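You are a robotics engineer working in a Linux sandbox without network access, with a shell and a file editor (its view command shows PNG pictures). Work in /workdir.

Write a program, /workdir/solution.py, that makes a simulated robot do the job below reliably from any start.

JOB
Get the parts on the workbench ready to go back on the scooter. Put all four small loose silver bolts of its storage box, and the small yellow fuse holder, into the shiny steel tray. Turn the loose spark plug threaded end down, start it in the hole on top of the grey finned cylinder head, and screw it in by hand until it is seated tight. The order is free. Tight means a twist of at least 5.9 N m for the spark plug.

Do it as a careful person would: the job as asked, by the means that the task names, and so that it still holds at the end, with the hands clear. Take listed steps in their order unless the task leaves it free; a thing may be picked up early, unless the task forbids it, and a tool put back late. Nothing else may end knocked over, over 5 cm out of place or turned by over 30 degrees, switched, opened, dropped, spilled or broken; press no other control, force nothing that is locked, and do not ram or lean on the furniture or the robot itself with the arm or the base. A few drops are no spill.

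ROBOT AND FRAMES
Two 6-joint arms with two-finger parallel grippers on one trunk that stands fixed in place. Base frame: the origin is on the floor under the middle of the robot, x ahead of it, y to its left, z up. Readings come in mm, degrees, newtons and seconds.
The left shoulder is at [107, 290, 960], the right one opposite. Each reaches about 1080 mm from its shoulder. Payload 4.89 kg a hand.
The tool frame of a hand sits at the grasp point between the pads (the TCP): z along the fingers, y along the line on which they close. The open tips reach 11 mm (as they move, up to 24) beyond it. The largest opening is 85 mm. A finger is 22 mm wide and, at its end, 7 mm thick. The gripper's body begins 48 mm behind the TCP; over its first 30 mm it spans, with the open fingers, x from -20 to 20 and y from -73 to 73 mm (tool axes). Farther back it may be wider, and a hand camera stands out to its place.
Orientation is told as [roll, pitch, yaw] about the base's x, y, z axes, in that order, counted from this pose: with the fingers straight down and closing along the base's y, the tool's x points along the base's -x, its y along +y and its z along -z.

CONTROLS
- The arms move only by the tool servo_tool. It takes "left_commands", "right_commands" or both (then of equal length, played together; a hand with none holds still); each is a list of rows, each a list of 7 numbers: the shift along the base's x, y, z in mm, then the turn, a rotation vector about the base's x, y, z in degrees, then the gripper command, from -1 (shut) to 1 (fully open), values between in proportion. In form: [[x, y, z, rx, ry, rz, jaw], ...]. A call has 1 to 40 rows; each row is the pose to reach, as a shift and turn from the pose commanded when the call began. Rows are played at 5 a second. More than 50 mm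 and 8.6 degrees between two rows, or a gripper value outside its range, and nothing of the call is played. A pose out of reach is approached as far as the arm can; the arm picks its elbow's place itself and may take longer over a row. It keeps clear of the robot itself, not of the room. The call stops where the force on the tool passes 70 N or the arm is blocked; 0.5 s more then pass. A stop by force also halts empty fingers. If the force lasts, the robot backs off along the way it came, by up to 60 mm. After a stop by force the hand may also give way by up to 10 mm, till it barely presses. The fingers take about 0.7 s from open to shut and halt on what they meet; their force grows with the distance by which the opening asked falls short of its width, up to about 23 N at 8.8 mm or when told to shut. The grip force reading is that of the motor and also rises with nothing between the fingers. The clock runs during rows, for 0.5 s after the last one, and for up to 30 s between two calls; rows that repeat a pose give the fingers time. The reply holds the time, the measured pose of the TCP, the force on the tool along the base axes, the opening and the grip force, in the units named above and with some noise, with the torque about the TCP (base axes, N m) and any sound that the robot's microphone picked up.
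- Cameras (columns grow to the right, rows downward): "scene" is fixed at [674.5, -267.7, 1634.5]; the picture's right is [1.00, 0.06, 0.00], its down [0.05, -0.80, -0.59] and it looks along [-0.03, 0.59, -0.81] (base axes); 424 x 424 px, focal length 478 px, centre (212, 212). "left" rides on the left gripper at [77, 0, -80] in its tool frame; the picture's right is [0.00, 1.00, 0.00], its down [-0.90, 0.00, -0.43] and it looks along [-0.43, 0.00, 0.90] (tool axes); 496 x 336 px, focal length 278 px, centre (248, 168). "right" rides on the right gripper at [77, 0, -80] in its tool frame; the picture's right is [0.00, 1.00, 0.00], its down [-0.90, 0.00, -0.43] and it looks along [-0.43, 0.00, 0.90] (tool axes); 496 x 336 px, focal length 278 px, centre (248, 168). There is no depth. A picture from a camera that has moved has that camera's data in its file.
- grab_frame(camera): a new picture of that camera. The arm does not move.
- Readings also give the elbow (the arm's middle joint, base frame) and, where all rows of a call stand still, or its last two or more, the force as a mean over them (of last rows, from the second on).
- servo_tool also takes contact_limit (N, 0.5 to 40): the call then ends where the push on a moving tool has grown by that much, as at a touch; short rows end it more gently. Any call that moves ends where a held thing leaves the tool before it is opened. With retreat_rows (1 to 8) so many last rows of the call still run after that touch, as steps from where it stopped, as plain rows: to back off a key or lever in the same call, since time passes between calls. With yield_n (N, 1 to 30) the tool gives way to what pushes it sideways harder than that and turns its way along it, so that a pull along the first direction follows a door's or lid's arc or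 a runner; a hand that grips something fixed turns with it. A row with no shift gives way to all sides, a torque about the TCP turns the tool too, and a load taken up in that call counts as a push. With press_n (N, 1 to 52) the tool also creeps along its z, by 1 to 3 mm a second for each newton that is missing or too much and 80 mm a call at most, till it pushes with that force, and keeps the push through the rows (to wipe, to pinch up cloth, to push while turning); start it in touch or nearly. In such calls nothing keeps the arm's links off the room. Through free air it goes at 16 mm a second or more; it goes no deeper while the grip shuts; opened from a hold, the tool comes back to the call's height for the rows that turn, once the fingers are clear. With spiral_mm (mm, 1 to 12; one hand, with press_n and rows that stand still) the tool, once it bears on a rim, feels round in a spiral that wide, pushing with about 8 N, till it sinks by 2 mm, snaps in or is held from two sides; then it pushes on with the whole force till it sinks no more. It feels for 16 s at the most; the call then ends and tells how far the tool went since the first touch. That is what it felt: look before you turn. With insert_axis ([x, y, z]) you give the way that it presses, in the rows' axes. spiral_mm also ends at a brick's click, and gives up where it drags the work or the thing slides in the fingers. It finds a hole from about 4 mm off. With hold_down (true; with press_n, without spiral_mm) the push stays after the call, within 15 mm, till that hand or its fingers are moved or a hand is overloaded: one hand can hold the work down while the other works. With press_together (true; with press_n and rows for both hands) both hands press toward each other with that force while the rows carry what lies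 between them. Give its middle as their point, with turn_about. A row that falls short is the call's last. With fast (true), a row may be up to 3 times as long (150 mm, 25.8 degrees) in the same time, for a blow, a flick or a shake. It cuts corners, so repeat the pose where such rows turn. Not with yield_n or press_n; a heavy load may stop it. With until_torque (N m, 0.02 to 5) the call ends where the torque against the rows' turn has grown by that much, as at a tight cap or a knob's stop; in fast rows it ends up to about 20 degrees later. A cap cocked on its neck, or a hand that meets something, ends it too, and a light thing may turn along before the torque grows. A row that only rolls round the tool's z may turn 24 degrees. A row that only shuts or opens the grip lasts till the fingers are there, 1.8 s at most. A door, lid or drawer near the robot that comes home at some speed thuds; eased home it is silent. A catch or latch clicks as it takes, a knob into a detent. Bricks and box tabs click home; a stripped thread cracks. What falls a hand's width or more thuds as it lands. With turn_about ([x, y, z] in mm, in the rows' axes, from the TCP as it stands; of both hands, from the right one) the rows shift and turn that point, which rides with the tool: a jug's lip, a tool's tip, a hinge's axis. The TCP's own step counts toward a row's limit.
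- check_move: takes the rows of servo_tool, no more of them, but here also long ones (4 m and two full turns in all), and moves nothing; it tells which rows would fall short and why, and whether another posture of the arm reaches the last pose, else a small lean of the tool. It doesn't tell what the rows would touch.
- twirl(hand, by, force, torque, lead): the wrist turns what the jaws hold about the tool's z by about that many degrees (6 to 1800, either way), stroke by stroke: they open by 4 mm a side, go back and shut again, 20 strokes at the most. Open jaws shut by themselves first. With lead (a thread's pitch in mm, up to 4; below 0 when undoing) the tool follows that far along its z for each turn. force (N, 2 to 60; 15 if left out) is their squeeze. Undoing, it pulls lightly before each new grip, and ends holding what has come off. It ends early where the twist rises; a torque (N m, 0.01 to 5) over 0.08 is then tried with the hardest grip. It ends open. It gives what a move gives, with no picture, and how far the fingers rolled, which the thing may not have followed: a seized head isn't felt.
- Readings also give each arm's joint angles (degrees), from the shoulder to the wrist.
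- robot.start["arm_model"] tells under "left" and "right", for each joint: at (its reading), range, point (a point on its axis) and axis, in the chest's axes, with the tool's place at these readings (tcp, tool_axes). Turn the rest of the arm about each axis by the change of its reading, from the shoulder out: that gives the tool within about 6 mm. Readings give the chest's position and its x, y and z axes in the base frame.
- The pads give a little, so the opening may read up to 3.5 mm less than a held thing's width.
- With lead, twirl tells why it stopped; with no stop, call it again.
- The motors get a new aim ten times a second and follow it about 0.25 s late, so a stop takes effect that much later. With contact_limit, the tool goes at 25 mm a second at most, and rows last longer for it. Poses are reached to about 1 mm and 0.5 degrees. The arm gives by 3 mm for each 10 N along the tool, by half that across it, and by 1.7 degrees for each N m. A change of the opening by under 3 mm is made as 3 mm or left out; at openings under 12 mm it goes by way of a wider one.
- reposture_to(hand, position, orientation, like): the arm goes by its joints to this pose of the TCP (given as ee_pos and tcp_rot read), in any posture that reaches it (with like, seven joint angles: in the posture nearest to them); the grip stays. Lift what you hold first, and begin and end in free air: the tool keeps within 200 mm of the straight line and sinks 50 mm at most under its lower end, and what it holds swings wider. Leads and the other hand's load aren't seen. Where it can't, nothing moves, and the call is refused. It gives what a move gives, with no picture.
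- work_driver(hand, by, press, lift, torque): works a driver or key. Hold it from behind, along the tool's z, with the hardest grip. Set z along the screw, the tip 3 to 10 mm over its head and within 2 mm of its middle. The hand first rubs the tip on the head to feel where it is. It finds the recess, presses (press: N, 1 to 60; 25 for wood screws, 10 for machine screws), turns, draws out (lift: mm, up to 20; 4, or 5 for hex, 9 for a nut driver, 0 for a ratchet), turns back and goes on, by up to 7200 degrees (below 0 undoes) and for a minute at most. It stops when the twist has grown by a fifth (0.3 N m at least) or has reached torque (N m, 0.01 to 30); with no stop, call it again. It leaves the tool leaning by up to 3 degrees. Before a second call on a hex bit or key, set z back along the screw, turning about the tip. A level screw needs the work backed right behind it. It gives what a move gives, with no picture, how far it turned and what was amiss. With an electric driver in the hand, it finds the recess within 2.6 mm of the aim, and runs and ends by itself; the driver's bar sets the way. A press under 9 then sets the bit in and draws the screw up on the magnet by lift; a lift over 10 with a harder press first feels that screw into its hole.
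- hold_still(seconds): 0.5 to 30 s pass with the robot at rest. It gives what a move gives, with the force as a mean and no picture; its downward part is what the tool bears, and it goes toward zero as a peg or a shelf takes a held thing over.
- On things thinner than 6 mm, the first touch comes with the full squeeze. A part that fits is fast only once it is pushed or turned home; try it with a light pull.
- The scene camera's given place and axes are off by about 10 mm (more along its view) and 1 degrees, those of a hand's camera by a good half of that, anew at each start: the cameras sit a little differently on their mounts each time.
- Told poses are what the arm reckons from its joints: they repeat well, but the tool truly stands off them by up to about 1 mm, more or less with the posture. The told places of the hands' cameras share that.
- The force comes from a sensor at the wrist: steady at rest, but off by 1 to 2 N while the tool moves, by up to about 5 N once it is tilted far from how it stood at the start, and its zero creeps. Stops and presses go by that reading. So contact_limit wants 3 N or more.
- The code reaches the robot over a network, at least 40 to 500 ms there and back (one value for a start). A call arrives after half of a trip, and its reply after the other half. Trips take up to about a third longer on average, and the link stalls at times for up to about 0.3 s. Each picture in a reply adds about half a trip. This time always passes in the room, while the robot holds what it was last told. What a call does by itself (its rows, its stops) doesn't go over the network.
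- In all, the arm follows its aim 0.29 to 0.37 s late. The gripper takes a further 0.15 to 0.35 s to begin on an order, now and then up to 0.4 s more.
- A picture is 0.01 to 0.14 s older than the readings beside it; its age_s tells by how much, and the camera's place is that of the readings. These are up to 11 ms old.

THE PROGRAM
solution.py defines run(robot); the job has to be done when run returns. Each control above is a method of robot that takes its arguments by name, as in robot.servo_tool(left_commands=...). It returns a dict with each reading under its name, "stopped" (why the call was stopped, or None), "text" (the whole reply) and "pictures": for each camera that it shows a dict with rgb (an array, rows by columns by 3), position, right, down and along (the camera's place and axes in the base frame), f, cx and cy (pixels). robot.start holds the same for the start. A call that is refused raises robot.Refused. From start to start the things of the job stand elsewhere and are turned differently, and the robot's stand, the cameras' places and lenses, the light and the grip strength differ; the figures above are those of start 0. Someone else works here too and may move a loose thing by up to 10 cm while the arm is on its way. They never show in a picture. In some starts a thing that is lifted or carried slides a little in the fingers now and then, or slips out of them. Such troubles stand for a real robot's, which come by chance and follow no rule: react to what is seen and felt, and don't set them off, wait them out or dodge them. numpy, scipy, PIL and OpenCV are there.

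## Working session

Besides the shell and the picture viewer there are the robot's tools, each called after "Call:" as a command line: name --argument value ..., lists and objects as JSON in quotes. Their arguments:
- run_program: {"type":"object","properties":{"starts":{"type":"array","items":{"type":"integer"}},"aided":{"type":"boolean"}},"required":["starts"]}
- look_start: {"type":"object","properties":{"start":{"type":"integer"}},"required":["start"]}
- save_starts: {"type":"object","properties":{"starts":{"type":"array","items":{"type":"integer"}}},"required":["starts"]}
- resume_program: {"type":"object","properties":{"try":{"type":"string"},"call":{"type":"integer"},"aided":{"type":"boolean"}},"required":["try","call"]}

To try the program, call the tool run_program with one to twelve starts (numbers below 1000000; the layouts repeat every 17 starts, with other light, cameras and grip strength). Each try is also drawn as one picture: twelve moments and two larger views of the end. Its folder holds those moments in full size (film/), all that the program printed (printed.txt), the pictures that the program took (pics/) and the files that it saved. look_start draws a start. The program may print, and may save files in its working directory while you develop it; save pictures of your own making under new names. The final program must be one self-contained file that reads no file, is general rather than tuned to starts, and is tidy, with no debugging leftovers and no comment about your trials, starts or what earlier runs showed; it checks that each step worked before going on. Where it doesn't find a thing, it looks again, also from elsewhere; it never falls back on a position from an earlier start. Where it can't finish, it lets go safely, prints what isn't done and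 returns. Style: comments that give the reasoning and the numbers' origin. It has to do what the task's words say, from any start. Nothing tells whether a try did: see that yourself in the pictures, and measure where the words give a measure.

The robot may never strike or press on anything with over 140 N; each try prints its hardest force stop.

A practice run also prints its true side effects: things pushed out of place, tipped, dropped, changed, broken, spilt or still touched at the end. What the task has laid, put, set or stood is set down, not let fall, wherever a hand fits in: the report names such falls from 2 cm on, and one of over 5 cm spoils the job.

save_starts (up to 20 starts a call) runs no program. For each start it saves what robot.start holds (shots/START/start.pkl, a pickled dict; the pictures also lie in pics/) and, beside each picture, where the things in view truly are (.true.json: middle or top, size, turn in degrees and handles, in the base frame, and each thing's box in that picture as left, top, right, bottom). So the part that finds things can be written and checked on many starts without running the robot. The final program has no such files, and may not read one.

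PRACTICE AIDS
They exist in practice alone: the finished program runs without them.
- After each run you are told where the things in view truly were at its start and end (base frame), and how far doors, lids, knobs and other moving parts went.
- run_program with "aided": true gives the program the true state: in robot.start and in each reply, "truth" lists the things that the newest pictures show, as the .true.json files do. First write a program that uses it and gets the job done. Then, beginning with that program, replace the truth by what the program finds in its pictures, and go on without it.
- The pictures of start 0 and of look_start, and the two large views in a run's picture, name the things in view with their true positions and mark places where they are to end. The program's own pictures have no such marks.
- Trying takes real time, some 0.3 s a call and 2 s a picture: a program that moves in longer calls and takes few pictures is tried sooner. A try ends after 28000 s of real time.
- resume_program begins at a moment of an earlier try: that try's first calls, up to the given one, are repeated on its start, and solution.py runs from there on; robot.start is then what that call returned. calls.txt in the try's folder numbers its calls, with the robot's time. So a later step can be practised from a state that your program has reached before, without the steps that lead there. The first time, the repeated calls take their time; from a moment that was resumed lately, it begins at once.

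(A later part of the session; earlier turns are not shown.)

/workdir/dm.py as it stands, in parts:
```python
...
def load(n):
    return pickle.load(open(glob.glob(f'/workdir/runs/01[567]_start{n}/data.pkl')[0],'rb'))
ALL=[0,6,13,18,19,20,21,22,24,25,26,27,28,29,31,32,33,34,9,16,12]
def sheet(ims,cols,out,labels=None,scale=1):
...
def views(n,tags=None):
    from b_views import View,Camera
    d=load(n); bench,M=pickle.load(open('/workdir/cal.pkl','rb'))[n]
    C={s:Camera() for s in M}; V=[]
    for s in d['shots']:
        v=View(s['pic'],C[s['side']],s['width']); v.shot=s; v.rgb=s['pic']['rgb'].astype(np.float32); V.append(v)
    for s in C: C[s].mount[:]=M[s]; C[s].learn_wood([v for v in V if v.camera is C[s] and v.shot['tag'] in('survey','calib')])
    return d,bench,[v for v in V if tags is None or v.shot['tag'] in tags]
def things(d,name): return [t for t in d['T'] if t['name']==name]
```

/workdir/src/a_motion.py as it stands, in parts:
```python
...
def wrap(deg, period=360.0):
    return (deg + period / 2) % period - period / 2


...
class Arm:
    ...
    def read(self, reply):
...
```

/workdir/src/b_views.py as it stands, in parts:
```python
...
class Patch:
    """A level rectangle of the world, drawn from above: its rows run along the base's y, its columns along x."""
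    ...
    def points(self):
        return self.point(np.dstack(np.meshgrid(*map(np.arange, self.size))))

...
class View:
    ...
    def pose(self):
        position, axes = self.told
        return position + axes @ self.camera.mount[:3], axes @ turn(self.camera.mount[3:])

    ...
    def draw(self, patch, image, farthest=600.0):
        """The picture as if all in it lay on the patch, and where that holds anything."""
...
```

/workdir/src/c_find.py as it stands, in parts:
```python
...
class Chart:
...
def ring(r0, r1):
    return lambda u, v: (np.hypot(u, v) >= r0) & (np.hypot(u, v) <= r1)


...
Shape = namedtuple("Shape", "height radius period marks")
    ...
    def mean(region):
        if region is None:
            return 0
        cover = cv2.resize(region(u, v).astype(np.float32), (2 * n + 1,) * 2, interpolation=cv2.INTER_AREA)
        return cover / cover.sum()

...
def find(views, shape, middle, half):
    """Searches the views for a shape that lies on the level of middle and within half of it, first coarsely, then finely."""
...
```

```bash
cd /workdir; cat src/c_find.py; cat src/d_room.py
```

```text
from b_views import *
from collections import namedtuple

Found = namedtuple("Found", "score point yaw")


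class Chart:
    """A patch as the three nearest views of each spot show it. Their middle value drops glare and the arm's shadow."""

    def __init__(self, views, patch):
        self.patch = patch
        points, layers, distances = patch.points(), [], []
        for view in views:
            tones, shown = view.draw(patch, view.tones())
            layers.append(np.where(shown[..., None], tones, np.nan))
            distances.append(np.where(shown, np.linalg.norm(points - view.pose()[0], axis=-1), np.inf).astype(np.float32))
        nearest = np.argsort(distances, axis=0)[:3, ..., None]
        layers = np.sort(np.take_along_axis(np.array(layers), nearest, axis=0), axis=0)
        count = np.isfinite(layers).sum(axis=0, keepdims=True)
        middle = lambda n: np.take_along_axis(layers, np.maximum(n, 0) // 2, axis=0)[0]
        self.tones = np.nan_to_num((middle(count - 1) + middle(count)) / 2)
        self.seen = count[0, ..., 0] > 0
        self.light, self.warmth, self.green = np.moveaxis(self.tones, -1, 0)
        # Bare metal is 0.15 to 0.3 less warm than the wood, a stain less than 0.1.
        self.grey = np.clip((-self.warmth - 0.04) / 0.14, 0, 1)
        # Yellow plastic is 0.15 to 0.5 greener than the wood, tan plastic 0.1; the dark is too noisy to tell.
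        self.tint = np.clip((self.green - 0.02) / 0.07, 0, 1) * np.clip(self.light + 1.5, 0, 1)
        self.rough = np.abs(self.light - blur(self.light, 3 / patch.scale))


def box(u0, u1, v0, v1=None):
    """The region from u0 to u1 along a thing's axis and, on both sides of it, out to v0 or from v0 to v1."""
    v0, v1 = (0, v0) if v1 is None else (v0, v1)
    return lambda u, v: (u >= u0) & (u <= u1) & (np.abs(v) >= v0) & (np.abs(v) <= v1)


def ring(r0, r1):
    return lambda u, v: (np.hypot(u, v) >= r0) & (np.hypot(u, v) <= r1)


def both(*regions):
    return lambda u, v: np.any([region(u, v) for region in regions], axis=0)


def left(region):
    return lambda u, v: region(u, v) & (v > 0)


def right(region):
    return lambda u, v: region(u, v) & (v < 0)


def rim(d0, d1):
    """The band from d0 to d1 outside the tray's rim, a rectangle of 160 by 110 mm with corners of radius 20."""
    def region(u, v):
        u, v = np.abs(u) - 60, np.abs(v) - 35
        d = np.hypot(np.maximum(u, 0), np.maximum(v, 0)) + np.minimum(np.maximum(u, v), 0) - 20
        return (d >= d0) & (d <= d1)
    return region


def facing(region, du, dv, aspect=1.0):
    return lambda u, v: region(u, v) & (u * du + v * dv > aspect ** (abs(du) - abs(dv)) * np.abs(u * dv + v * du))


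SIDES = (1, 0), (-1, 0), (0, 1), (0, -1)


# A shape: its height above what it lies on, its radius, the turn after which it looks the same, and its marks.
# A mark says that a map is higher in one region than in another, typically by so much. All sizes are in mm.
Shape = namedtuple("Shape", "height radius period marks")

# u runs toward the thread: white ceramic 10 wide, copper collar, brown hexagon, dark thread that ends black.
CERAMIC, HEXAGON, THREAD = box(-25, -3, 4.5), box(2, 14, 6), box(20, 33, 4.5)
PLUG = Shape(9, 40, 360, [("light", CERAMIC, left(box(-25, -3, 6, 10)), 0.6), ("light", CERAMIC, right(box(-25, -3, 6, 10)), 0.6),
                          ("light", CERAMIC, HEXAGON, 0.7), ("light", HEXAGON, THREAD, 0.6),
                          ("light", both(box(20, 33, 6, 10), box(34, 38, 5)), THREAD, 0.7),
                          ("warmth", box(-2, 14, 6), CERAMIC, 0.2)])
# u = 0 is the middle of the plastic body, 36 long and 18 wide; u runs from its yellow end to the metal tab.
YELLOW, TAN = box(-18, 2, 9), box(6, 18, 8)
FUSE = Shape(10, 30, 360, [("tint", YELLOW, half(box(-18, 2, 11, 16)), 1.0) for half in (left, right)]
             + [("tint", TAN, half(box(6, 18, 10, 15)), 1.0) for half in (left, right)]
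             + [("tint", YELLOW, box(-25, -20, 9), 1.0), ("tint", box(12, 18, 8), box(20, 25, 8), 1.0),
                ("green", YELLOW, TAN, 0.08), ("light", box(-18, 18, 8), box(-18, 18, 11, 16), 0.15)])
TRAY = Shape(25, 105, 180, [("grey", facing(rim(-12, -1), *side, 1.45), facing(rim(2, 10), *side, 1.45), 0.8) for side in SIDES]
             + [("grey", rim(-60, -12), rim(2, 10), 0.7), ("light", rim(2, 10), rim(-12, -3), 0.6)])
# u = 0 is the middle, 72.5 from the T bar (180 by 10) and 77.5 from the mouth of the socket (72 by 22).
SPANNER = Shape(11, 130, 360, [("grey", half(box(-77, -68, 12, 88)), half(both(box(-88, -80, 12, 88), box(-65, -57, 12, 88))), 0.7)
                               for half in (left, right)]
                + [("grey", box(-62, 2, 5), box(-62, 2, 8, 16), 0.7), ("grey", box(8, 77, 9), box(8, 77, 13, 21), 0.7),
                   ("grey", box(58, 77, 8), box(80, 100, 8), 0.7)])
# The hole, 10.5 across, is black in a boss of 26; grey fins stand round that.
HOLE = Shape(98, 46, 1, [("light", facing(ring(6, 12), *side), ring(0, 5), 0.8) for side in SIDES]
             + [("grey", facing(ring(6, 40), *side), None, 1.0) for side in SIDES] + [("rough", ring(20, 44), None, 0.2)])
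HOLE_EDGE = Shape(98, 8, 1, [("light", facing(ring(5.3, 7), *side), facing(ring(3.5, 5.2), *side), 1.2) for side in SIDES])


def scores(chart, shape, yaw):
    """How well the shape fits at each pixel: the geometric mean of its marks, so 1 is typical and a missing mark gives 0."""
    n = int(shape.radius / chart.patch.scale) + 1
    fine = (np.arange(3 * (2 * n + 1)) - 3 * n - 1) * chart.patch.scale / 3
    (c, s, _), x, y = heading(yaw), fine[None, :], fine[:, None]
    u, v = c * x + s * y, c * y - s * x

    def mean(region):
        if region is None:
            return 0
        cover = cv2.resize(region(u, v).astype(np.float32), (2 * n + 1,) * 2, interpolation=cv2.INTER_AREA)
        return cover / cover.sum()

    product = chart.seen * 1.0
    for name, high, low, typical in shape.marks:
        step = cv2.filter2D(getattr(chart, name), -1, mean(high) - mean(low), borderType=cv2.BORDER_CONSTANT)
        # No mark counts for much more than is typical, or a glare could make up for a weak one.
        product = product * np.tanh(np.maximum(step, 0) / typical * 0.7) / np.tanh(0.7)
    return product ** (1 / len(shape.marks))


def best_fit(chart, shape, yaws, allowed=1.0):
    best = Found(-1.0, None, None)
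    for yaw in yaws:
        fit = scores(chart, shape, yaw) * allowed
        row, column = np.unravel_index(fit.argmax(), fit.shape)
        if fit[row, column] > best.score:
            best = Found(float(fit[row, column]), chart.patch.point((column, row)), float(yaw))
    return best


def find(views, shape, middle, half):
    """Searches the views for a shape that lies on the level of middle and within half of it, first coarsely, then finely."""
    scale, step = (3.0, 4.0) if shape.radius > 60 else (1.5, 10.0)
    level = middle[2] + shape.height
    patch = Patch(at(middle, level), np.add(half, shape.radius), scale)
    allowed = (np.abs(patch.points() - middle)[..., :2] <= half).all(axis=-1)
    found = best_fit(Chart(views, patch), shape, np.arange(0, shape.period, step), allowed)
    chart = Chart(views, Patch(found.point, shape.radius + 4 * scale, scale / 3))
    return best_fit(chart, shape, found.yaw + np.arange(-7, 8) * step / 10 if shape.period > 1 else [0])


def find_bolts(chart):
    """Small grey spots with wood all round. A bolt is 14 across and 22 long; yaw is None where it looks round, as on end."""
    scale = chart.patch.scale
    disc = lambda mm: cv2.getStructuringElement(cv2.MORPH_ELLIPSE, (int(mm / scale) | 1,) * 2)
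    warmth = blur(np.minimum(chart.warmth, 0.05), 1.0 / scale)
    deficit = cv2.morphologyEx(warmth, cv2.MORPH_BLACKHAT, disc(25)) * chart.seen
    # The flange's underside mirrors the wood and parts head and shank; closing by 5 mm joins them.
    labels, _ = ndimage.label(cv2.morphologyEx((deficit > 0.09).astype(np.uint8), cv2.MORPH_CLOSE, disc(5)))
    bolts, margin = [], int(10 / scale)
    for label, (rows, columns) in enumerate(ndimage.find_objects(labels), 1):
        near = np.s_[max(rows.start - margin, 0):rows.stop + margin, max(columns.start - margin, 0):columns.stop + margin]
        spot = labels[near] == label
        if not 60 < spot.sum() * scale ** 2 < 450:
            continue
        points = chart.patch.point(np.argwhere(spot)[:, ::-1] + [near[1].start, near[0].start])
        axes = np.linalg.eigh(np.cov(points[:, :2].T))[1]
        spread = points[:, :2] @ axes
        width, length = np.ptp(spread, axis=0) + scale
        if not (7 < width < 22 and length < 31):
            continue
        gap = ndimage.distance_transform_edt(~spot) * scale
        around = (gap > 1.5) & (gap < 5)
        level = np.median(warmth[near][around])
        depth = level - np.percentile(warmth[near][spot], 15)
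        free = np.mean(((warmth[near] > level - depth / 2) & chart.seen[near])[around])
        if level > -0.14 and depth > 0.1:
            middle = at(axes @ (spread.max(axis=0) + spread.min(axis=0)) / 2, points[0, 2])
            score = min(depth / 0.18, 1) * free ** 4
            bolts.append(Found(float(score), middle, bearing(axes[:, 1]) if length > 1.35 * width else None))
    return sorted(bolts, key=lambda bolt: -bolt.score)


def sight_hole(views, guess):
    """The hole's middle: where the rays through the middle of its edge meet. Also how far they miss that point."""
    starts, rays = [], []
    for view in views:
        found = best_fit(Chart([view], Patch(guess, 16, 0.16)), HOLE_EDGE, [0])
        if found.score > 0.4:
            starts.append(view.pose()[0])
            rays.append(unit(found.point - starts[-1]))
    if len(rays) < 2:
        raise Trouble("the hole's edge is not to be seen")
    across = np.array([np.eye(3) - np.outer(ray, ray) for ray in rays])
    point = np.linalg.solve(across.sum(axis=0), np.einsum("nij,nj->i", across, starts))
    return point, np.linalg.norm(np.einsum("nij,nj->ni", across, point - starts), axis=1).max()


def fin_direction(views, hole):
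    """The fins on top of the head run across the prevailing change of light."""
    chart = Chart(views, Patch(hole, 42, 0.7))
    dy, dx = np.gradient(blur(chart.light, 1))
    fins = chart.seen & (np.linalg.norm(chart.patch.points() - hole, axis=-1) > 20)
    return np.degrees(np.angle(((dx + 1j * dy) ** 2)[fins].sum())) / 2 + 90
from c_find import *


def block(x, y, z, step):
    """Points that fill a box, at most step apart."""
    spans = [np.linspace(low, high, int(np.ceil((high - low) / step)) + 1) for low, high in (x, y, z)]
    return np.stack(np.meshgrid(*spans), axis=-1).reshape(-1, 3)


def tip_length(opening):
    """How far the finger tips reach beyond the TCP: they swing forward on an arc as they shut."""
    return np.interp(opening, [0, 30, 60, 85], [24.5, 23.5, 19, 11])


def hand_points(opening):
    """Points on the gripper, its camera and the wrist, in tool axes."""
    tip, gap = tip_length(opening), opening / 2
    # Each slice of a finger: how far behind the tip, half its width, its outer side.
    slices = (0, 11, gap + 7), (10, 11, gap + 9), (22, 11, gap + 16), (36, 14, gap + 25), (55, 20, 50 + gap / 2), (85, 20, 73)
    finger = np.vstack([block((-half, half), (gap, outer), (tip - back,) * 2, 8 + back / 4) for back, half, outer in slices])
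    camera = block((52, 102), (-27, 27), (-105, -55), 26)
    wrist = [radius * heading(angle) + z * UP for z, radius in ((-90, 42), (-150, 45), (-210, 60), (-280, 75)) for angle in range(0, 360, 30)]
    return np.vstack([finger, finger * [1, -1, 1], camera, wrist])


class Room:
    """How high things stand on the bench. A place is empty wherever a camera sees bare wood behind it."""

    LEVELS = np.array([1, 8, 16, 24, 32, 44, 58, 72, 86, 102, 125, 150, 190, 240])

    def __init__(self, views, patch):
        self.patch, self.bench = patch, patch.middle[2]
        self.xy = patch.points()[..., :2]
        woods = [wooden(view.tones()).astype(np.float32) for view in views]
        self.height = np.zeros(patch.size[::-1])
        standing = None
        for level, above in zip(self.LEVELS, np.r_[self.LEVELS[1:], 260]):
            layer = Patch(at(patch.middle, self.bench + level), patch.half * patch.scale, patch.scale)
            drawn = [view.draw(layer, wood, farthest=700) for view, wood in zip(views, woods)]
            shown, bare = sum(ok * 1 for _, ok in drawn), sum(ok * (wood > 0.5) for wood, ok in drawn)
            # Metal may mirror the wood in one view, so a third of them, or three, have to agree.
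            empty = (bare >= np.clip(shown / 3, 1, 3))
            if standing is None:
                self.top = self.outline(Chart(views, layer))
                standing = ndimage.binary_opening(~empty & (shown > 0) & self.top, np.ones((2, 2)))
            standing &= ~empty
            self.height[standing] = above
        self.update()

    @staticmethod
    def outline(chart):
        """The bench top: the hull of the large stretches of well lit wood. The floor may be as brown, but is darker."""
        labels, _ = ndimage.label(ndimage.binary_opening(chart.seen & wooden(chart.tones) & (chart.light > -0.4), iterations=2))
        largest = labels == np.bincount(labels[labels > 0]).argmax()
        hull = cv2.convexHull(np.argwhere(largest)[:, ::-1].astype(np.int32))
        return ndimage.binary_erosion(cv2.fillConvexPoly(np.zeros(largest.shape, np.uint8), hull, 1), iterations=2)

    def region(self, point, yaw, region):
        offset = self.xy - point[:2]
        return region(offset @ heading(yaw)[:2], offset @ heading(yaw + 90)[:2])

    def add(self, point, yaw, region, height):
        self.height = np.maximum(self.height, height * self.region(point, yaw, region))
        self.update()

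    def remove(self, point, yaw, region):
        self.height[self.region(point, yaw, region) & (self.height <= 32)] = 0
        self.update()

    def update(self):
        """For each level: the way from each cell to the nearest thing that is higher, below 0 inside it."""
        distance = lambda free: cv2.distanceTransform(free.astype(np.uint8), cv2.DIST_L2, 5)
        self.ways = np.array([np.minimum(distance(self.height <= level) - distance(self.height > level), 99) for level in np.r_[self.LEVELS, 260]])
        self.ways = (self.ways - 0.5) * self.patch.scale

    def clearance(self, points, p, R):
        """The least sideways room round points that are given in tool axes, with the tool at a pose."""
        points = p + points @ R.T
        column, row = np.clip(np.round(self.patch.pixel(points)).astype(int), 0, np.subtract(self.patch.size, 1)).T
        level = np.maximum(np.searchsorted(np.r_[self.LEVELS, 260], points[:, 2] - self.bench, side="right") - 1, 0)
        return float(self.ways[level, row, column].min())
```

```bash
cd /workdir; cat dm.py; cat t_f.py; cat t_r.py; cat dev.py
```

```text
import sys,pickle,cv2,numpy as np,glob
def load(n):
    return pickle.load(open(glob.glob(f'/workdir/runs/01[567]_start{n}/data.pkl')[0],'rb'))
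ALL=[0,6,13,18,19,20,21,22,24,25,26,27,28,29,31,32,33,34,9,16,12]
def sheet(ims,cols,out,labels=None,scale=1):
    ims=[np.ascontiguousarray(cv2.resize(np.clip(i,0,255).astype(np.uint8),None,fx=scale,fy=scale,interpolation=cv2.INTER_CUBIC if scale>1 else cv2.INTER_AREA)) for i in ims]
    ims=[i if i.ndim==3 else cv2.cvtColor(i,cv2.COLOR_GRAY2RGB) for i in ims]
    if labels:
        for i,l in zip(ims,labels): cv2.putText(i,str(l),(3,13),0,0.45,(255,255,0),1)
    h=max(i.shape[0] for i in ims); w=max(i.shape[1] for i in ims)
    ims=[cv2.copyMakeBorder(i,0,h-i.shape[0],0,w-i.shape[1],0) for i in ims]
    while len(ims)%cols: ims.append(np.zeros_like(ims[0]))
    cv2.imwrite(out,np.vstack([np.hstack(ims[r:r+cols]) for r in range(0,len(ims),cols)])[...,::-1])
sys.path.insert(0,'/workdir/src')
np.set_printoptions(precision=2,suppress=True,linewidth=160)
def views(n,tags=None):
    from b_views import View,Camera
    d=load(n); bench,M=pickle.load(open('/workdir/cal.pkl','rb'))[n]
    C={s:Camera() for s in M}; V=[]
    for s in d['shots']:
        v=View(s['pic'],C[s['side']],s['width']); v.shot=s; v.rgb=s['pic']['rgb'].astype(np.float32); V.append(v)
    for s in C: C[s].mount[:]=M[s]; C[s].learn_wood([v for v in V if v.camera is C[s] and v.shot['tag'] in('survey','calib')])
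    return d,bench,[v for v in V if tags is None or v.shot['tag'] in tags]
def things(d,name): return [t for t in d['T'] if t['name']==name]
from dm import *; from c_find import *
import time
SH={'spark plug':(PLUG,90,0),'fuse holder':(FUSE,0,-14),'parts tray':(TRAY,0,0),'plug spanner':(SPANNER,90,0),'cylinder head':(HOLE,0,0)}
names=[k for k in SH if any(a in k for a in sys.argv[1:])] or list(SH)
for n in ALL:
    d,bench,V=views(n); line=f'{n:2d}'
    S=[v for v in V if v.shot['tag'] in('survey','calib')]
    for name in names:
        sh,dy,du=SH[name]; 
        if not things(d,name): line+=' none'; continue
        t=things(d,name)[-1]; c=np.array(t['centre'])+du*heading(t['yaw'])
        t0=time.time(); f=find(S,sh,np.array([600,50,bench]),(420,650)); t0=time.time()-t0
        line+=f" | {name[:7]} {f.score:.2f} d={np.linalg.norm((f.point-c)[:2]):.1f} a={wrap(f.yaw-t['yaw']-dy,sh.period):.0f} {t0:.0f}s;"
        for v in [v for v in V if v.shot['tag']==name][:2]:
            f=find([v],sh,at(c,bench),40); line+=f" {f.score:.2f} {np.linalg.norm((f.point-c)[:2]):.1f} {wrap(f.yaw-t['yaw']-dy,sh.period):.0f};"
    print(line,flush=True)
from dm import *; from d_room import *
import time
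ims=[]
for n in (0,24,27,16,6,18):
    d,bench,V=views(n,('survey','calib')); t=time.time()
    R=Room(V,Patch([630,70,bench],(480,650),3)); print(time.time()-t)
    im=cv2.applyColorMap((np.sqrt(R.height/260)*255).astype(np.uint8),cv2.COLORMAP_JET)[...,::-1].copy(); im[~R.top]=0
    ims.append(im[::-1])
sheet(ims,3,'v/a.png',scale=1.6)
import numpy as np, os, sys, pickle
from scipy.spatial.transform import Rotation as Rot
np.set_printoptions(precision=2,suppress=True,linewidth=160)
R0=np.diag([-1.,1,-1])
def Rof(rpy): return Rot.from_euler('xyz',rpy,degrees=True).as_matrix()@R0
def rot(ax,deg): ax=np.array(ax,float); return Rot.from_rotvec(ax/np.linalg.norm(ax)*deg,degrees=True).as_matrix()
def frame(z,x):
    z=np.array(z,float);z/=np.linalg.norm(z);x=np.array(x,float);x=x-z*(x@z);x/=np.linalg.norm(x)
    return np.column_stack([x,np.cross(z,x),z])
class Arm:
    def __init__(s,robot,side,jaw=1.0):
        s.r=robot; s.side=side; s.take(robot.start); s.jaw=jaw
    def take(s,rep):
        s.rep=rep; s.p=np.array(rep[s.side+'_ee_pos'],float); s.R=Rof(rep[s.side+'_tcp_rot'])
        s.F=np.array(rep[s.side+'_ft_force']); s.M=np.array(rep[s.side+'_moment']); s.w=rep[s.side+'_grip_width']
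        return rep
    def rows(s,rows,**kw):
        return s.take(s.r.servo_tool(**{s.side+'_commands':[[float(x) for x in r] for r in rows]},**kw))
    def go(s,p,R=None,jaw=None,step=40,rstep=8,**kw):
        R=s.R if R is None else R
        if jaw is not None: s.jaw=jaw
        d=np.array(p,float)-s.p; rv=Rot.from_matrix(R@s.R.T).as_rotvec(degrees=True)
        n=int(max(1,np.ceil(np.linalg.norm(d)/step),np.ceil(np.linalg.norm(rv)/rstep)))
        return s.rows([[*(d*k/n),*(rv*k/n),s.jaw] for k in range(1,n+1)],**kw)
    def grip(s,jaw,n=1):
        s.jaw=jaw; return s.rows([[0]*6+[jaw]]*n)
    def show(s,tag=''):
        r=s.rep; k=s.side
        extra=[l for l in r['text'].split('\n') if not l.startswith(('left','right','chest','clock'))]
        print(tag,r['clock'],k,s.p,r[k+'_tcp_rot'],'F',s.F,'M',s.M,'w',s.w,'g',r[k+'_grip_force'],'q',r[k+'_joint angles'],r['stopped'],extra)
def truth(rep,name): return [t for t in rep['truth'] if t['name']==name]
def jaw(w): return w/42.5-1
```

```bash
cd /workdir; time python3 t_f.py fuse plug 2>&1 | cut -c1-220; cat solution.py | head -80
```

```text
 0 | spark p 1.22 d=1.1 a=2 7s; 1.11 0.7 3; 1.32 1.6 1; | fuse ho 1.00 d=4.0 a=0 7s; 1.04 1.8 1; 1.10 2.1 -1; | plug sp 1.18 d=1.0 a=-1 6s; 1.19 1.0 -0; 1.18 1.0 0;
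 6 | spark p 1.14 d=1.8 a=1 7s; 1.25 1.8 2; 1.30 2.9 1; | fuse ho 1.04 d=1.3 a=2 7s; 1.06 0.5 0; 0.93 0.5 2; | plug sp 1.19 d=1.4 a=-1 6s; 1.20 1.0 -0; 1.06 1.4 -0;
13 | spark p 1.13 d=0.5 a=2 7s; 1.30 0.5 1; 1.16 1.4 1; | fuse ho 0.98 d=3.5 a=3 7s; 1.08 3.5 1; 1.09 2.1 0; | plug sp 1.17 d=1.0 a=-1 6s; 1.20 1.4 -1; 1.20 1.4 -0;
18 | spark p 1.11 d=528.0 a=-150 7s; 1.24 1.1 3; 1.32 1.1 1; | fuse ho 1.00 d=2.1 a=2 7s; 1.03 0.7 2; 1.10 1.1 0; | plug sp 1.20 d=1.0 a=-1 6s; 1.23 2.0 -0; 1.14 2.2 -0;
19 | spark p 1.06 d=530.5 a=164 7s; 1.15 1.5 3; 1.25 1.4 1; | fuse ho 0.95 d=1.2 a=-4 8s; 1.01 1.5 2; 0.95 2.1 0; | plug sp 1.21 d=3.2 a=-1 6s; 1.22 1.0 -0; 1.14 1.0 -0;
20 | spark p 1.11 d=1.1 a=1 7s; 1.29 1.1 1; 1.17 1.0 0; | fuse ho 1.04 d=2.2 a=1 7s; 0.93 2.8 -1; 1.03 1.4 -2; | plug sp 1.10 d=1.0 a=-1 6s; 1.16 3.0 -1; 1.09 2.2 -0;
21 | spark p 1.09 d=532.6 a=-172 7s; 1.18 1.1 3; 1.34 1.8 1; | fuse ho 0.93 d=2.4 a=-3 7s; 1.01 1.6 -4; 1.08 0.0 -1; | plug sp 1.20 d=2.0 a=-0 6s; 1.21 1.0 -0; 1.16 0.0 -0;
22 | spark p 1.03 d=526.3 a=-153 7s; 1.21 1.5 3; 1.25 2.5 1; | fuse ho 0.99 d=3.2 a=0 7s; 0.99 2.1 -3; 1.06 0.7 -1; | plug sp 1.19 d=1.0 a=-1 6s; 1.21 1.4 -0; 1.09 1.4 -0;
24 | spark p 1.16 d=530.0 a=-168 8s; 1.20 1.1 2; 1.31 1.1 1; | fuse ho 1.06 d=1.7 a=1 8s; 1.07 0.0 0; 1.01 1.1 2; | plug sp 1.18 d=1.0 a=-1 6s; 1.20 2.0 -0; 1.11 1.0 -0;
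25 | spark p 1.18 d=0.5 a=1 7s; 1.28 2.5 1; 1.17 1.1 -1; | fuse ho 1.00 d=1.5 a=-1 8s; 0.92 0.5 -3; 1.00 1.1 1; | plug sp 1.18 d=0.0 a=-0 6s; 1.12 2.0 -0; 1.11 1.0 -0;
26 | spark p 1.05 d=2.5 a=1 8s; 1.22 1.6 2; 1.25 2.5 1; | fuse ho 0.78 d=1.2 a=-1 7s; 1.04 2.1 -2; 1.11 1.6 -2; | plug sp 1.18 d=2.0 a=-0 6s; 1.17 1.4 -0; 1.02 1.4 -0;
27 | spark p 1.09 d=1.1 a=1 7s; 1.22 1.4 1; 1.10 1.1 -1; | fuse ho 1.04 d=1.3 a=1 7s; 0.86 2.9 3; 1.07 1.5 -1; | plug sp 1.15 d=1.0 a=-1 6s; 1.00 2.2 -1; 1.18 0.0 -0;
28 | spark p 1.11 d=0.7 a=2 7s; 1.24 2.1 1; 1.11 1.1 0; | fuse ho 0.97 d=1.5 a=0 8s; 0.97 1.0 5; 1.02 2.0 0; | plug sp 1.21 d=1.0 a=-1 6s; 1.21 1.0 -0; 1.20 1.0 -0;
29 | spark p 1.15 d=1.6 a=2 7s; 1.23 1.1 4; 1.34 2.9 2; | fuse ho 1.08 d=0.8 a=1 8s; 1.03 1.5 3; 0.99 1.1 2; | plug sp 1.17 d=2.2 a=-1 6s; 1.16 1.0 -0; 1.18 0.0 -0;
31 | spark p 1.14 d=0.7 a=-1 7s; 1.23 1.4 2; 1.27 1.5 1; | fuse ho 1.02 d=2.0 a=-2 8s; 1.00 1.8 2; 1.08 1.1 0; | plug sp 1.17 d=1.4 a=-1 6s; 1.23 2.0 -0; 1.11 2.0 -0;
32 | spark p 1.14 d=1.4 a=1 7s; 1.25 1.1 2; 1.26 2.2 1; | fuse ho 1.02 d=3.5 a=0 7s; 1.04 1.0 2; 1.09 2.0 1; | plug sp 1.17 d=2.2 a=-1 6s; 1.21 1.0 -0; 1.08 1.0 -0;
33 | spark p 1.12 d=1.1 a=1 7s; 1.25 2.5 1; 1.16 1.0 -1; | fuse ho 1.03 d=2.6 a=2 7s; 1.04 1.4 -2; 1.05 0.0 0; | plug sp 1.16 d=1.0 a=-0 6s; 1.15 2.2 -0; 1.12 2.8 -0;
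34 | spark p 1.08 d=1.8 a=1 7s; 0.97 1.1 4; 1.26 1.8 1; | fuse ho 0.94 d=3.1 a=0 7s; 0.96 2.2 1; 1.05 2.5 -2; | plug sp 1.19 d=1.0 a=-1 5s; 1.22 2.2 -0; 1.22 1.4 -0;
 9 | spark p 1.14 d=1.6 a=-1 7s; 1.25 0.5 2; 1.31 1.6 1; | fuse ho 0.88 d=0.3 a=-1 7s; 0.88 1.6 -2; 1.12 0.7 -1; | plug sp 1.19 d=1.0 a=-1 5s; 1.16 1.0 -0; 1.00 1.0 -0;
16 | spark p 1.13 d=1.1 a=1 7s; 1.28 2.5 1; 1.09 1.0 0; | fuse ho 1.02 d=1.5 a=3 8s; 0.98 1.1 0; 1.01 0.0 0; | plug sp 1.21 d=1.0 a=-1 6s; 1.23 1.0 -0; 1.20 1.0 -0;
12 | spark p 0.90 d=2.7 a=2 7s; 1.15 0.5 5; 1.21 2.1 2; | fuse ho 1.03 d=1.9 a=2 7s; 1.06 2.1 4; 0.97 2.2 3; | plug sp 1.18 d=1.0 a=-1 6s; 1.17 1.0 -0; 1.19 1.0 -0;
import sys,time,pickle; sys.path.insert(0,'/workdir/src')
from a_motion import *
np.set_printoptions(precision=1,suppress=True,linewidth=160)
def tr(rep,name): 
    t=[t for t in rep['truth'] if t['name']==name]
    return t[0] if t else None
def run(robot):
    A={s:Arm(robot,s) for s in ('left','right')}
    park={'left':[350,480,1150],'right':[350,-480,1150]}
    for s in A: A[s].move(park[s],attitude(0))
    pl=tr(robot.start,'spark plug')
    a=A['left' if pl['centre'][1]>-50 else 'right']
    home=np.array(pl['centre'])
    out=open('log.txt','w')
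    for n in range(3):
        c=np.array(pl['centre'])
        ax=heading(pl['yaw']+90)
        Rg=attitude(bearing(ax)+180,ax*45)
        p=c-11*ax+UP*3-Rg[:,2]*20
        a.set_jaw(30)
        if not a.reaches((p+80*UP,Rg),(p,Rg)): print('no reach',file=out); return
        a.move(p+80*UP,Rg); a.move(p+10*UP,Rg); a.move(p,Rg,step=10,contact_limit=5)
        a.grip(0); print('grip',a.width,a.reply[a.side+'_grip_force'],a.reply['clock'],file=out)
        if a.width<5: return
        last=None
        for k in range(7):
            s=a.move(p+(70 if k%2==0 else 170)*UP+[0,(-1)**k*50,0])
            t=tr(robot.grab_frame(camera=a.side),'spark plug')
            if t is None: print(k,a.reply['clock'],'not seen',a.width,s,file=out); break
            now=np.r_[a.R.T@(t['centre']-a.p),t['tilt'],a.width]
            if last is None or np.abs(now-last).max()>1.5 or s: print(k,a.reply['clock'],now,s,file=out); last=now
            if a.width<5 or s: break
        if a.width>5 and not s:
            a.move(p+10*UP); a.move(p,step=5,contact_limit=4); a.grip(30)
        a.move(at(a.p,950)); a.move(at(home,1000),attitude(0)); pl=tr(robot.grab_frame(camera=a.side),'spark plug'); print(pl,file=out)
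        if pl is None: return
real	9m20.931s
user	9m16.488s
sys	0m11.459s
```

View /workdir/start0/pics/000_scene.png

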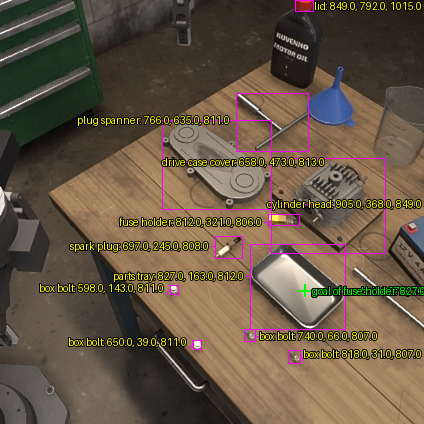

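```bash
cd /workdir; ls shots | tr '\n' ' '; cat > t_x.py <<'E'
from dm import *; import json
from a_motion import *
d=load(0)
for t in d['T']: print(t)
for s in d['shots'][:24]:
    p=s['pic']; print(s['tag'],s['side'],np.round(p['position']),np.round(p['along'],2),np.round(p['down'],2))
B={'L':np.array([60,420]),'R':np.array([60,-420])}
seen=set()
for n in ALL:
    if n%17 in seen: continue
    seen.add(n%17)
    d=load(n); f=lambda t:'%d/%d'%tuple(np.linalg.norm(np.array(t['centre'][:2])-B[s]) for s in 'LR')
    g=lambda name:' '.join(f(t) for t in things(d,name))
    print(n%17,'tray',g('parts tray'),'| fuse',g('fuse holder'),'| bolts',g('box bolt'),'| plug',g('spark plug'),'head',g('cylinder head'),'sp',g('plug spanner'))
print(seen)
E
python3 t_x.py | cut -c1-230
```

```text
0 1 10 11 12 13 14 15 16 2 3 4 5 6 7 8 9 {'name': 'box bolt', 'centre': [818.0, 31.0, 807.0], 'size': [14.0, 14.0, 22.0], 'yaw': -48.0, 'tilt': 90, 'foot_top_z': [800.0, 814.0]}
{'name': 'parts tray', 'centre': [827.0, 163.0, 812.0], 'size': [160.0, 110.0, 25.0], 'yaw': -45.0, 'tilt': 0, 'foot_top_z': [800.0, 825.0]}
{'name': 'box bolt', 'centre': [740.0, 66.0, 807.0], 'size': [14.0, 14.0, 22.0], 'yaw': -51.0, 'tilt': 90, 'foot_top_z': [800.0, 814.0]}
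{'name': 'box bolt', 'centre': [650.0, 39.0, 811.0], 'size': [14.0, 14.0, 22.0], 'yaw': 18.0, 'tilt': 0, 'foot_top_z': [800.0, 821.0]}
{'name': 'box bolt', 'centre': [598.0, 143.0, 811.0], 'size': [14.0, 14.0, 22.0], 'yaw': 109.0, 'tilt': 0, 'foot_top_z': [800.0, 821.0]}
{'name': 'fuse holder', 'centre': [812.0, 321.0, 806.0], 'size': [64.0, 18.0, 12.0], 'yaw': -2.0, 'tilt': 0, 'foot_top_z': [800.0, 812.0]}
{'name': 'cylinder head', 'centre': [905.0, 368.0, 849.0], 'size': [190.0, 176.0, 98.0], 'yaw': -45.0, 'tilt': 0, 'foot_top_z': [800.0, 898.0]}
{'name': 'drive case cover', 'centre': [658.0, 473.0, 813.0], 'size': [272.0, 140.0, 27.0], 'yaw': -45.0, 'tilt': 0, 'foot_top_z': [800.0, 827.0]}
{'name': 'plug spanner', 'centre': [766.0, 635.0, 811.0], 'size': [180.0, 22.0, 155.0], 'yaw': 45.0, 'tilt': 94, 'foot_top_z': [794.0, 827.0]}
{'name': 'lid', 'centre': [849.0, 792.0, 1015.0], 'size': [40.0, 40.0, 22.0], 'yaw': -35.0, 'tilt': 0, 'foot_top_z': [1004.0, 1026.0]}
{'name': 'spark plug', 'centre': [697.0, 245.0, 808.0], 'size': [18.0, 16.0, 66.0], 'yaw': -45.0, 'tilt': 90, 'foot_top_z': [800.0, 816.0]}
{'name': 'left bench drawer', 'centre': [731.0, 173.0, 670.0], 'handles': [[602.0, 44.0, 690.0]], 'moves': 'slides', 'axis': [-0.71, -0.71, 0.0], 'now': 0.0, 'shut_open': [0.0, 340.0]}
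{'name': 'funnel', 'centre': [948.0, 665.0, 862.0], 'size': [135.0, 115.0, 125.0], 'yaw': -45.0, 'tilt': 0, 'foot_top_z': [800.0, 925.0]}
{'name': '8 mm T-wrench', 'centre': [1038.0, 115.0, 806.0], 'size': [180.0, 14.0, 265.0], 'yaw': 45.0, 'tilt': 91, 'foot_top_z': [798.0, 815.0]}
{'name': 'scooter battery', 'centre': [1075.0, 226.0, 850.0], 'size': [71.0, 114.0, 101.0], 'yaw': 30.0, 'tilt': 0, 'foot_top_z': [800.0, 901.0]}
{'name': 'right bench drawer', 'centre': [1106.0, -202.0, 670.0], 'handles': [[977.0, -331.0, 690.0]], 'moves': 'slides', 'axis': [-0.71, -0.71, 0.0], 'now': 0.0, 'shut_open': [0.0, 340.0]}
{'name': 'measuring jug', 'centre': [1089.0, 523.0, 872.0], 'size': [173.0, 120.0, 145.0], 'yaw': -45.0, 'tilt': 0, 'foot_top_z': [800.0, 945.0], 'handles': [[1146.0, 466.0, 880.0]]}
{'name': 'air box lid', 'centre': [1273.0, 325.0, 871.0], 'size': [196.0, 136.0, 41.0], 'yaw': -45.0, 'tilt': 0, 'foot_top_z': [850.0, 891.0]}
{'name': 'air filter box', 'centre': [1259.0, 339.0, 825.0], 'size': [230.0, 130.0, 50.0], 'yaw': -45.0, 'tilt': 0, 'foot_top_z': [800.0, 850.0]}
{'name': 'motor oil bottle', 'centre': [849.0, 792.0, 911.0], 'size': [117.0, 58.0, 223.0], 'yaw': -35.0, 'tilt': 0, 'foot_top_z': [800.0, 1023.0]}
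survey right [ 223. -129. 1159.] [ 0.43 -0.   -0.9 ] [0.9  0.   0.43]
survey right [ 425. -130. 1159.] [ 0.43 -0.   -0.9 ] [ 0.9  -0.    0.43]
survey right [ 622. -132. 1159.] [ 0.43  0.01 -0.9 ] [0.9  0.   0.43]
survey right [ 624. -400. 1159.] [ 0.43  0.   -0.9 ] [0.9  0.   0.43]
survey right [ 423. -398. 1159.] [ 0.43 -0.01 -0.9 ] [ 0.9  -0.    0.43]
calib right [ 534.   24. 1129.] [-0.07 -0.43 -0.9 ] [-0.15 -0.89  0.43]
calib right [ 534. -143. 1130.] [-0.07  0.42 -0.9 ] [-0.16  0.89  0.43]
calib right [ 196.  -60. 1129.] [ 0.83 -0.   -0.56] [0.56 0.   0.83]
calib right [ 613.  -59. 1129.] [-0.08 -0.   -1.  ] [ 1.   -0.   -0.08]
survey left [ 223.  129. 1160.] [ 0.43  0.   -0.9 ] [0.9  0.   0.43]
survey left [ 424.  130. 1161.] [ 0.43  0.   -0.9 ] [0.9  0.   0.43]
survey left [ 623.  129. 1160.] [ 0.43  0.   -0.9 ] [0.9  0.   0.43]
survey left [ 622.  400. 1159.] [ 0.44 -0.01 -0.9 ] [0.9  0.   0.44]
survey left [ 423.  399. 1159.] [ 0.43  0.01 -0.9 ] [ 0.9  -0.    0.43]
calib left [ 535.  142. 1131.] [-0.08 -0.42 -0.91] [-0.16 -0.89  0.42]
calib left [ 535.  -24. 1130.] [-0.07  0.43 -0.9 ] [-0.16  0.89  0.43]
calib left [ 197.   60. 1130.] [ 0.82 -0.   -0.57] [ 0.57 -0.    0.82]
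calib left [ 612.   60. 1130.] [-0.08 -0.   -1.  ] [ 1.    0.   -0.08]
box bolt left [804.  92. 950.] [ 0.1  -0.42 -0.9 ] [ 0.2  -0.88  0.44]
box bolt left [761.   7. 950.] [ 0.39  0.17 -0.9 ] [0.83 0.35 0.43]
parts tray left [ 805.  220. 1010.] [ 0.15 -0.4  -0.9 ] [ 0.33 -0.84  0.43]
parts tray left [ 774.  130. 1009.] [ 0.37  0.23 -0.9 ] [0.77 0.47 0.43]
box bolt left [727. 127. 950.] [ 0.09 -0.43 -0.9 ] [ 0.19 -0.88  0.44]
box bolt left [683.  42. 950.] [ 0.4   0.16 -0.9 ] [0.83 0.35 0.43]
0 tray 808/963 | fuse 758/1055 | bolts 851/882 766/835 702/747 605/778 | plug 660/920 head 846/1155 sp 738/1269
6 tray 512/675 | fuse 330/604 | bolts 516/504 433/557 387/587 250/677 | plug 403/741 head 640/834 sp 681/1109
13 tray 870/622 | fuse 807/413 | bolts 876/502 793/498 728/722 540/728 789/508 760/573 | plug 741/656 head 962/841 sp 918/1052
1 tray 658/632 | fuse 481/826 | bolts 655/500 573/532 319/723 513/514 | plug 540/714 head 773/846 sp 782/1100
2 tray 729/574 | fuse 446/593 | bolts 738/444 654/464 591/675 496/806 | plug 600/640 head 823/792 sp 796/1032
3 tray 799/595 | fuse 618/535 | bolts 807/469 724/476 860/695 509/800 | plug 670/645 head 893/814 sp 856/1040
4 tray 727/612 | fuse 660/396 | bolts 738/444 654/464 538/710 533/809 534/682 537/614 | plug 600/640 head 823/792 sp 796/1032
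5 tray 684/432 | fuse 403/658 | bolts 585/497 503/540 411/568 530/561 | plug 471/724 head 706/837 sp 730/1103
7 tray 658/562 | fuse 366/650 | bolts 669/429 585/462 721/459 571/614 | plug 529/644 head 754/776 sp 738/1030
8 tray 736/506 | fuse 495/458 | bolts 757/377 672/393 576/649 385/610 | plug 598/569 head 812/724 sp 760/962
9 tray 517/634 | fuse 280/856 | bolts 516/504 433/557 286/749 300/712 | plug 403/741 head 640/834 sp 681/1109
10 tray 760/620 | fuse 620/686 | bolts 807/469 724/476 588/608 474/759 | plug 670/645 head 893/814 sp 856/1040
11 tray 749/438 | fuse 506/532 | bolts 782/311 697/323 455/515 645/417 | plug 605/499 head 806/657 sp 729/891
12 tray 803/824 | fuse 539/631 | bolts 868/753 784/699 799/646 619/617 | plug 648/770 head 797/1008 sp 639/1112
14 tray 596/700 | fuse 369/692 | bolts 578/568 500/610 634/593 408/790 | plug 494/794 head 733/907 sp 780/1173
15 tray 526/704 | fuse 330/746 | bolts 507/574 429/625 468/651 570/862 | plug 429/809 head 670/905 sp 735/1179
16 tray 676/523 | fuse 440/619 | bolts 757/377 672/393 508/560 420/818 614/432 611/436 | plug 598/569 head 812/724 sp 760/962
{0, 1, 2, 3, 4, 5, 6, 7, 8, 9, 10, 11, 12, 13, 14, 15, 16}
```

```bash
cd /workdir; cat > t_x.py <<'E'
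from dm import *; from d_room import *
ims=[]
for n in (0,6,13,24):
    d,bench,V=views(n,('survey','calib','cylinder head'))
    t=things(d,'cylinder head')[0]; c=np.array(t['centre'])
    hv=[v for v in V if v.shot['tag']=='cylinder head']
    S=[v for v in V if v.shot['tag']!='cylinder head']
    P=Patch(at(c,bench+18),150,0.8,yaw=t['yaw'])
    v=min(S,key=lambda v:np.linalg.norm(v.pose()[0]-c)+1000*(1-v.draw(P,v.rgb)[1].mean()))
    ims.append(v.draw(P,v.rgb)[0][::-1]*1.3)
    ims.append(hv[0].rgb[:,60:440]*1.2 if hv else ims[-1])
sheet(ims,4,'v/a.png')
E
python3 t_x.py
```

```text
(no output)
```

View /workdir/v/a.png

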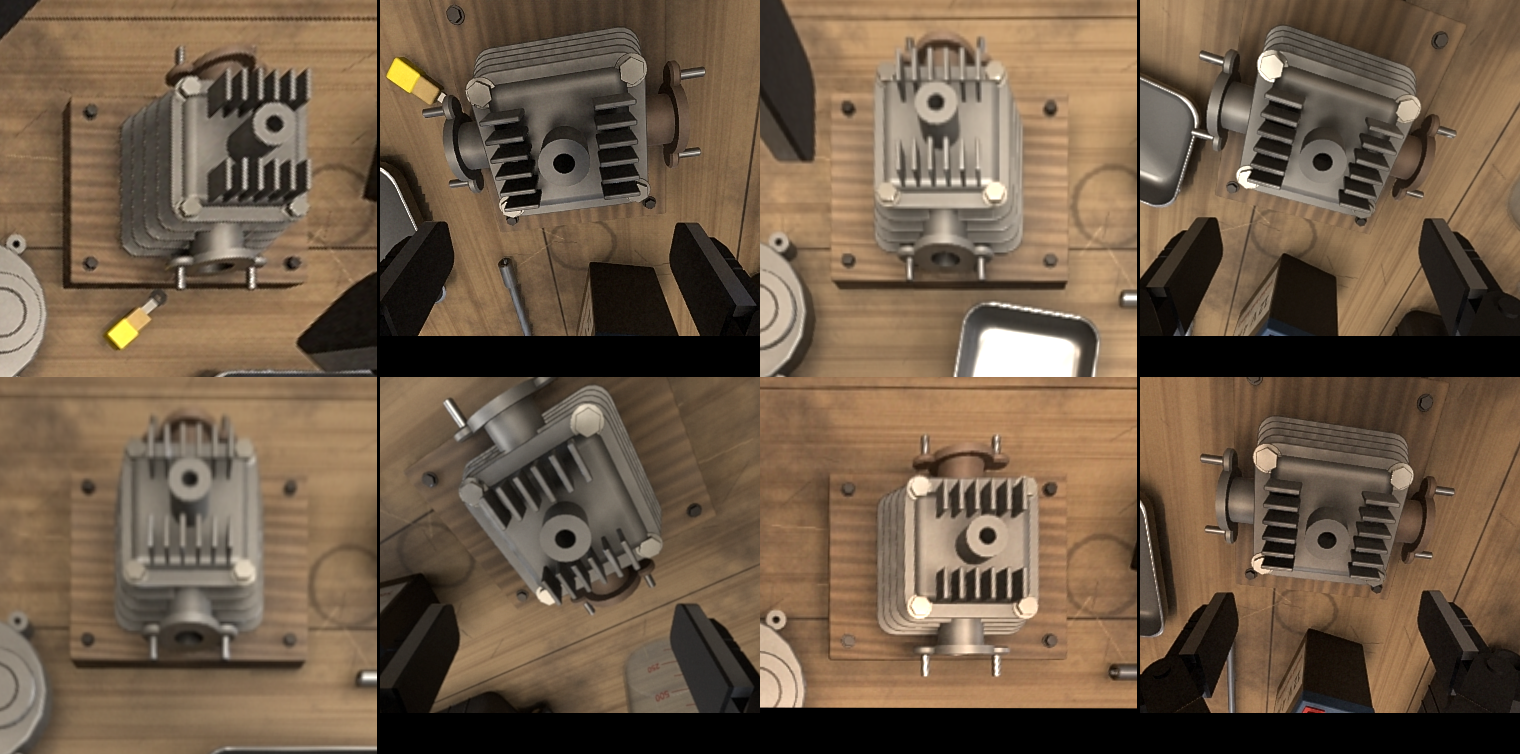

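```bash
cd /workdir; python3 - <<'E'
import re
s=open('src/c_find.py').read()
s=s[:s.index('def fin_direction')].rstrip()+'\n'
s=s.replace('''HOLE_EDGE = Shape''','''# The head's board is as brown as the bench; its four dark bolts, 120 by 160 apart, tell how it lies. u runs along the ports.
BOARD = Shape(20, 112, 180, [("light", lambda u, v: ring(7, 11)(abs(u) - 60, abs(v) - 80),
                              lambda u, v: ring(0, 5)(abs(u) - 60, abs(v) - 80), 0.7)])
HOLE_EDGE = Shape''')
s=s.replace('''def find(views, shape, middle, half):
    """Searches the views for a shape that lies on the level of middle and within half of it, first coarsely, then finely."""
''','''def find(views, shape, middle, half, likely=lambda points: True):
    """Searches the views for a shape that lies on the level of middle and within half of it, first coarsely, then finely."""
''')
s=s.replace('''<= half).all(axis=-1)
''','''<= half).all(axis=-1) & likely(patch.points())
''')
open('src/c_find.py','w').write(s)
E
cat > t_x.py <<'E'
from dm import *; from c_find import *
for n in ALL:
    d,bench,V=views(n,('survey','calib'))
    t=things(d,'cylinder head')[0]; c=np.array(t['centre'])
    f=find(V,BOARD,at(c,bench),6)
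    print(n,round(f.score,2),(f.point-c)[:2],wrap(f.yaw-t['yaw']-90,180))
E
python3 t_x.py; grep -l "until_torque" runs/*/calls.txt | head; ls runs | tr '\n' ' '
```

```text
0 0.71 [1. 0.] 0.5999999999999943
6 0.54 [ 0. -1.] 0.0
13 0.83 [0. 0.] -0.4000000000000057
18 0.93 [0. 1.] 0.0
19 0.62 [ 0. -1.] 0.0
20 0.84 [-1.  1.] 0.0
21 0.59 [0. 0.] 0.0
22 0.58 [0. 1.] 0.0
24 0.6 [0. 0.] 0.0
25 0.72 [ 0. -1.] 0.4000000000000057
26 0.51 [1. 0.] -0.4000000000000057
27 0.94 [0. 1.] 0.0
28 0.46 [0. 1.] -0.4000000000000057
29 1.04 [1. 0.] -0.20000000000000284
31 0.81 [0. 0.] 0.0
32 0.73 [ 0. -1.] 0.0
33 0.53 [0. 0.] 0.0
34 0.72 [1. 1.] 0.5999999999999943
9 0.72 [0. 0.] 0.0
16 0.65 [1. 1.] 0.0
12 0.72 [1. 0.] 0.20000000000000284
002_start1 003_start1 004_start1 005_start1 006_start1 007_start1 008_start1 009_start1 010_start1 011_start1 012_start1 013_start1 014_start1 015_start0 015_start13 015_start6 016_start18 016_start19 016_start20 016_start21 016_start22 016_start24 016_start25 016_start26 016_start27 016_start28 016_start29 016_start31 017_start12 017_start16 017_start32 017_start33 017_start34 017_start9 018_start1 018_start2 019_start1 019_start2 020_start1 020_start10 020_start11 020_start3 020_start4 020_start5 020_start7 020_start8 021_start1 022_start10 022_start3 022_start4 022_start5 022_start7 022_start8 
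```

```bash
cd /workdir; sed -n '1,400p' runs/008_start1/calls.txt | cut -c1-220 | sed -n '20,50p'; ls runs/008_start1 runs/012_start1 runs/014_start1; cut -c1-260 runs/014_start1/printed.txt | tail -50
```

```text
20 30.2 s grab_frame
21 31.7 s servo_tool
22 31.9 s grab_frame
23 33.6 s servo_tool
24 33.8 s grab_frame
25 35.6 s servo_tool
26 35.8 s grab_frame
27 37.1 s servo_tool
28 37.3 s grab_frame
29 39.5 s servo_tool
30 39.6 s grab_frame
31 41.4 s servo_tool
32 41.5 s grab_frame
33 42.6 s servo_tool
34 42.8 s grab_frame
35 44.4 s servo_tool
36 46.8 s servo_tool
37 48.4 s servo_tool
38 48.6 s grab_frame
39 51.8 s servo_tool
40 52.0 s grab_frame
41 122.4 s twirl
42 122.6 s grab_frame
43 186.3 s twirl
44 186.4 s grab_frame
45 246.3 s twirl
46 246.5 s grab_frame
47 308.3 s twirl
48 308.4 s grab_frame
49 308.8 s grab_frame
50 309.9 s servo_tool
runs/008_start1:
calls.txt
film
film.png
pics
printed.txt
solution.py

runs/012_start1:
calls.txt
film
film.png
pics
printed.txt
solution.py

runs/014_start1:
calls.txt
film
film.png
pics
printed.txt
solution.py
 [ 750.    70.1 1058.8] [-0.2, 0.4, -8.4] F [-0.6 -3.1 -0.1] M [0.02 0.1  6.8 ] 85.5  []
 [ 750.    70.2 1058.8] [-0.3, 0.1, -11.2] F [-0.8 -4.5 -0.2] M [-0.04  0.14  8.63] 85.5  []
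    spark  []    plug s [([750.0, 70.0, 975.0], 59.0, 0, [898.0, 1053.0])]
 [ 750.    70.2 1058.9] [-0.3, 0.1, -14.0] F [-1.6 -5.6 -0.2] M [ 0.11  0.03 10.2 ] 85.5  []
    spark  []    plug s [([750.0, 70.0, 975.0], 57.0, 0, [898.0, 1053.0])]
 [ 750.2   70.4 1058.9] [-0.2, 0.1, -16.3] F [ -3.4 -10.9   0. ] M [ 0.15  0.07 19.56] 85.5  []
    spark  []    plug s [([750.0, 70.0, 975.0], 55.0, 0, [898.0, 1053.0])]
 [ 750.    70.2 1059. ] [-0.1, 0.1, 9.9] F [ 1.3  0.2 -0.1] M [-0.03  0.18  0.  ] 85.3  []
    spark  []    plug s [([750.0, 70.0, 975.0], 57.0, 0, [898.0, 1053.0])]
 [734.2  80.  998.6] [0.2, -58.6, -33.2] F [ 5.1  3.6 -0.7] M [-0.3   0.23 -0.66] 40.3  []
 [734.2  80.  998.5] [0.3, -58.6, -33.2] F [ 4.8  3.6 -0.5] M [-0.31  0.24 -0.63] 12.0  []
 [ 734.4   80.  1058.3] [0.3, -58.7, -33.3] F [ 5.2  3.7 -3.6] M [-0.28  0.26 -0.69] 12.0  []
    spark  [([750.0, 70.0, 912.0], 1.0, 0, [879.0, 945.0])]    plug s [([750.0, 71.0, 1032.0], 60.0, 0, [955.0, 1110.0])]
```

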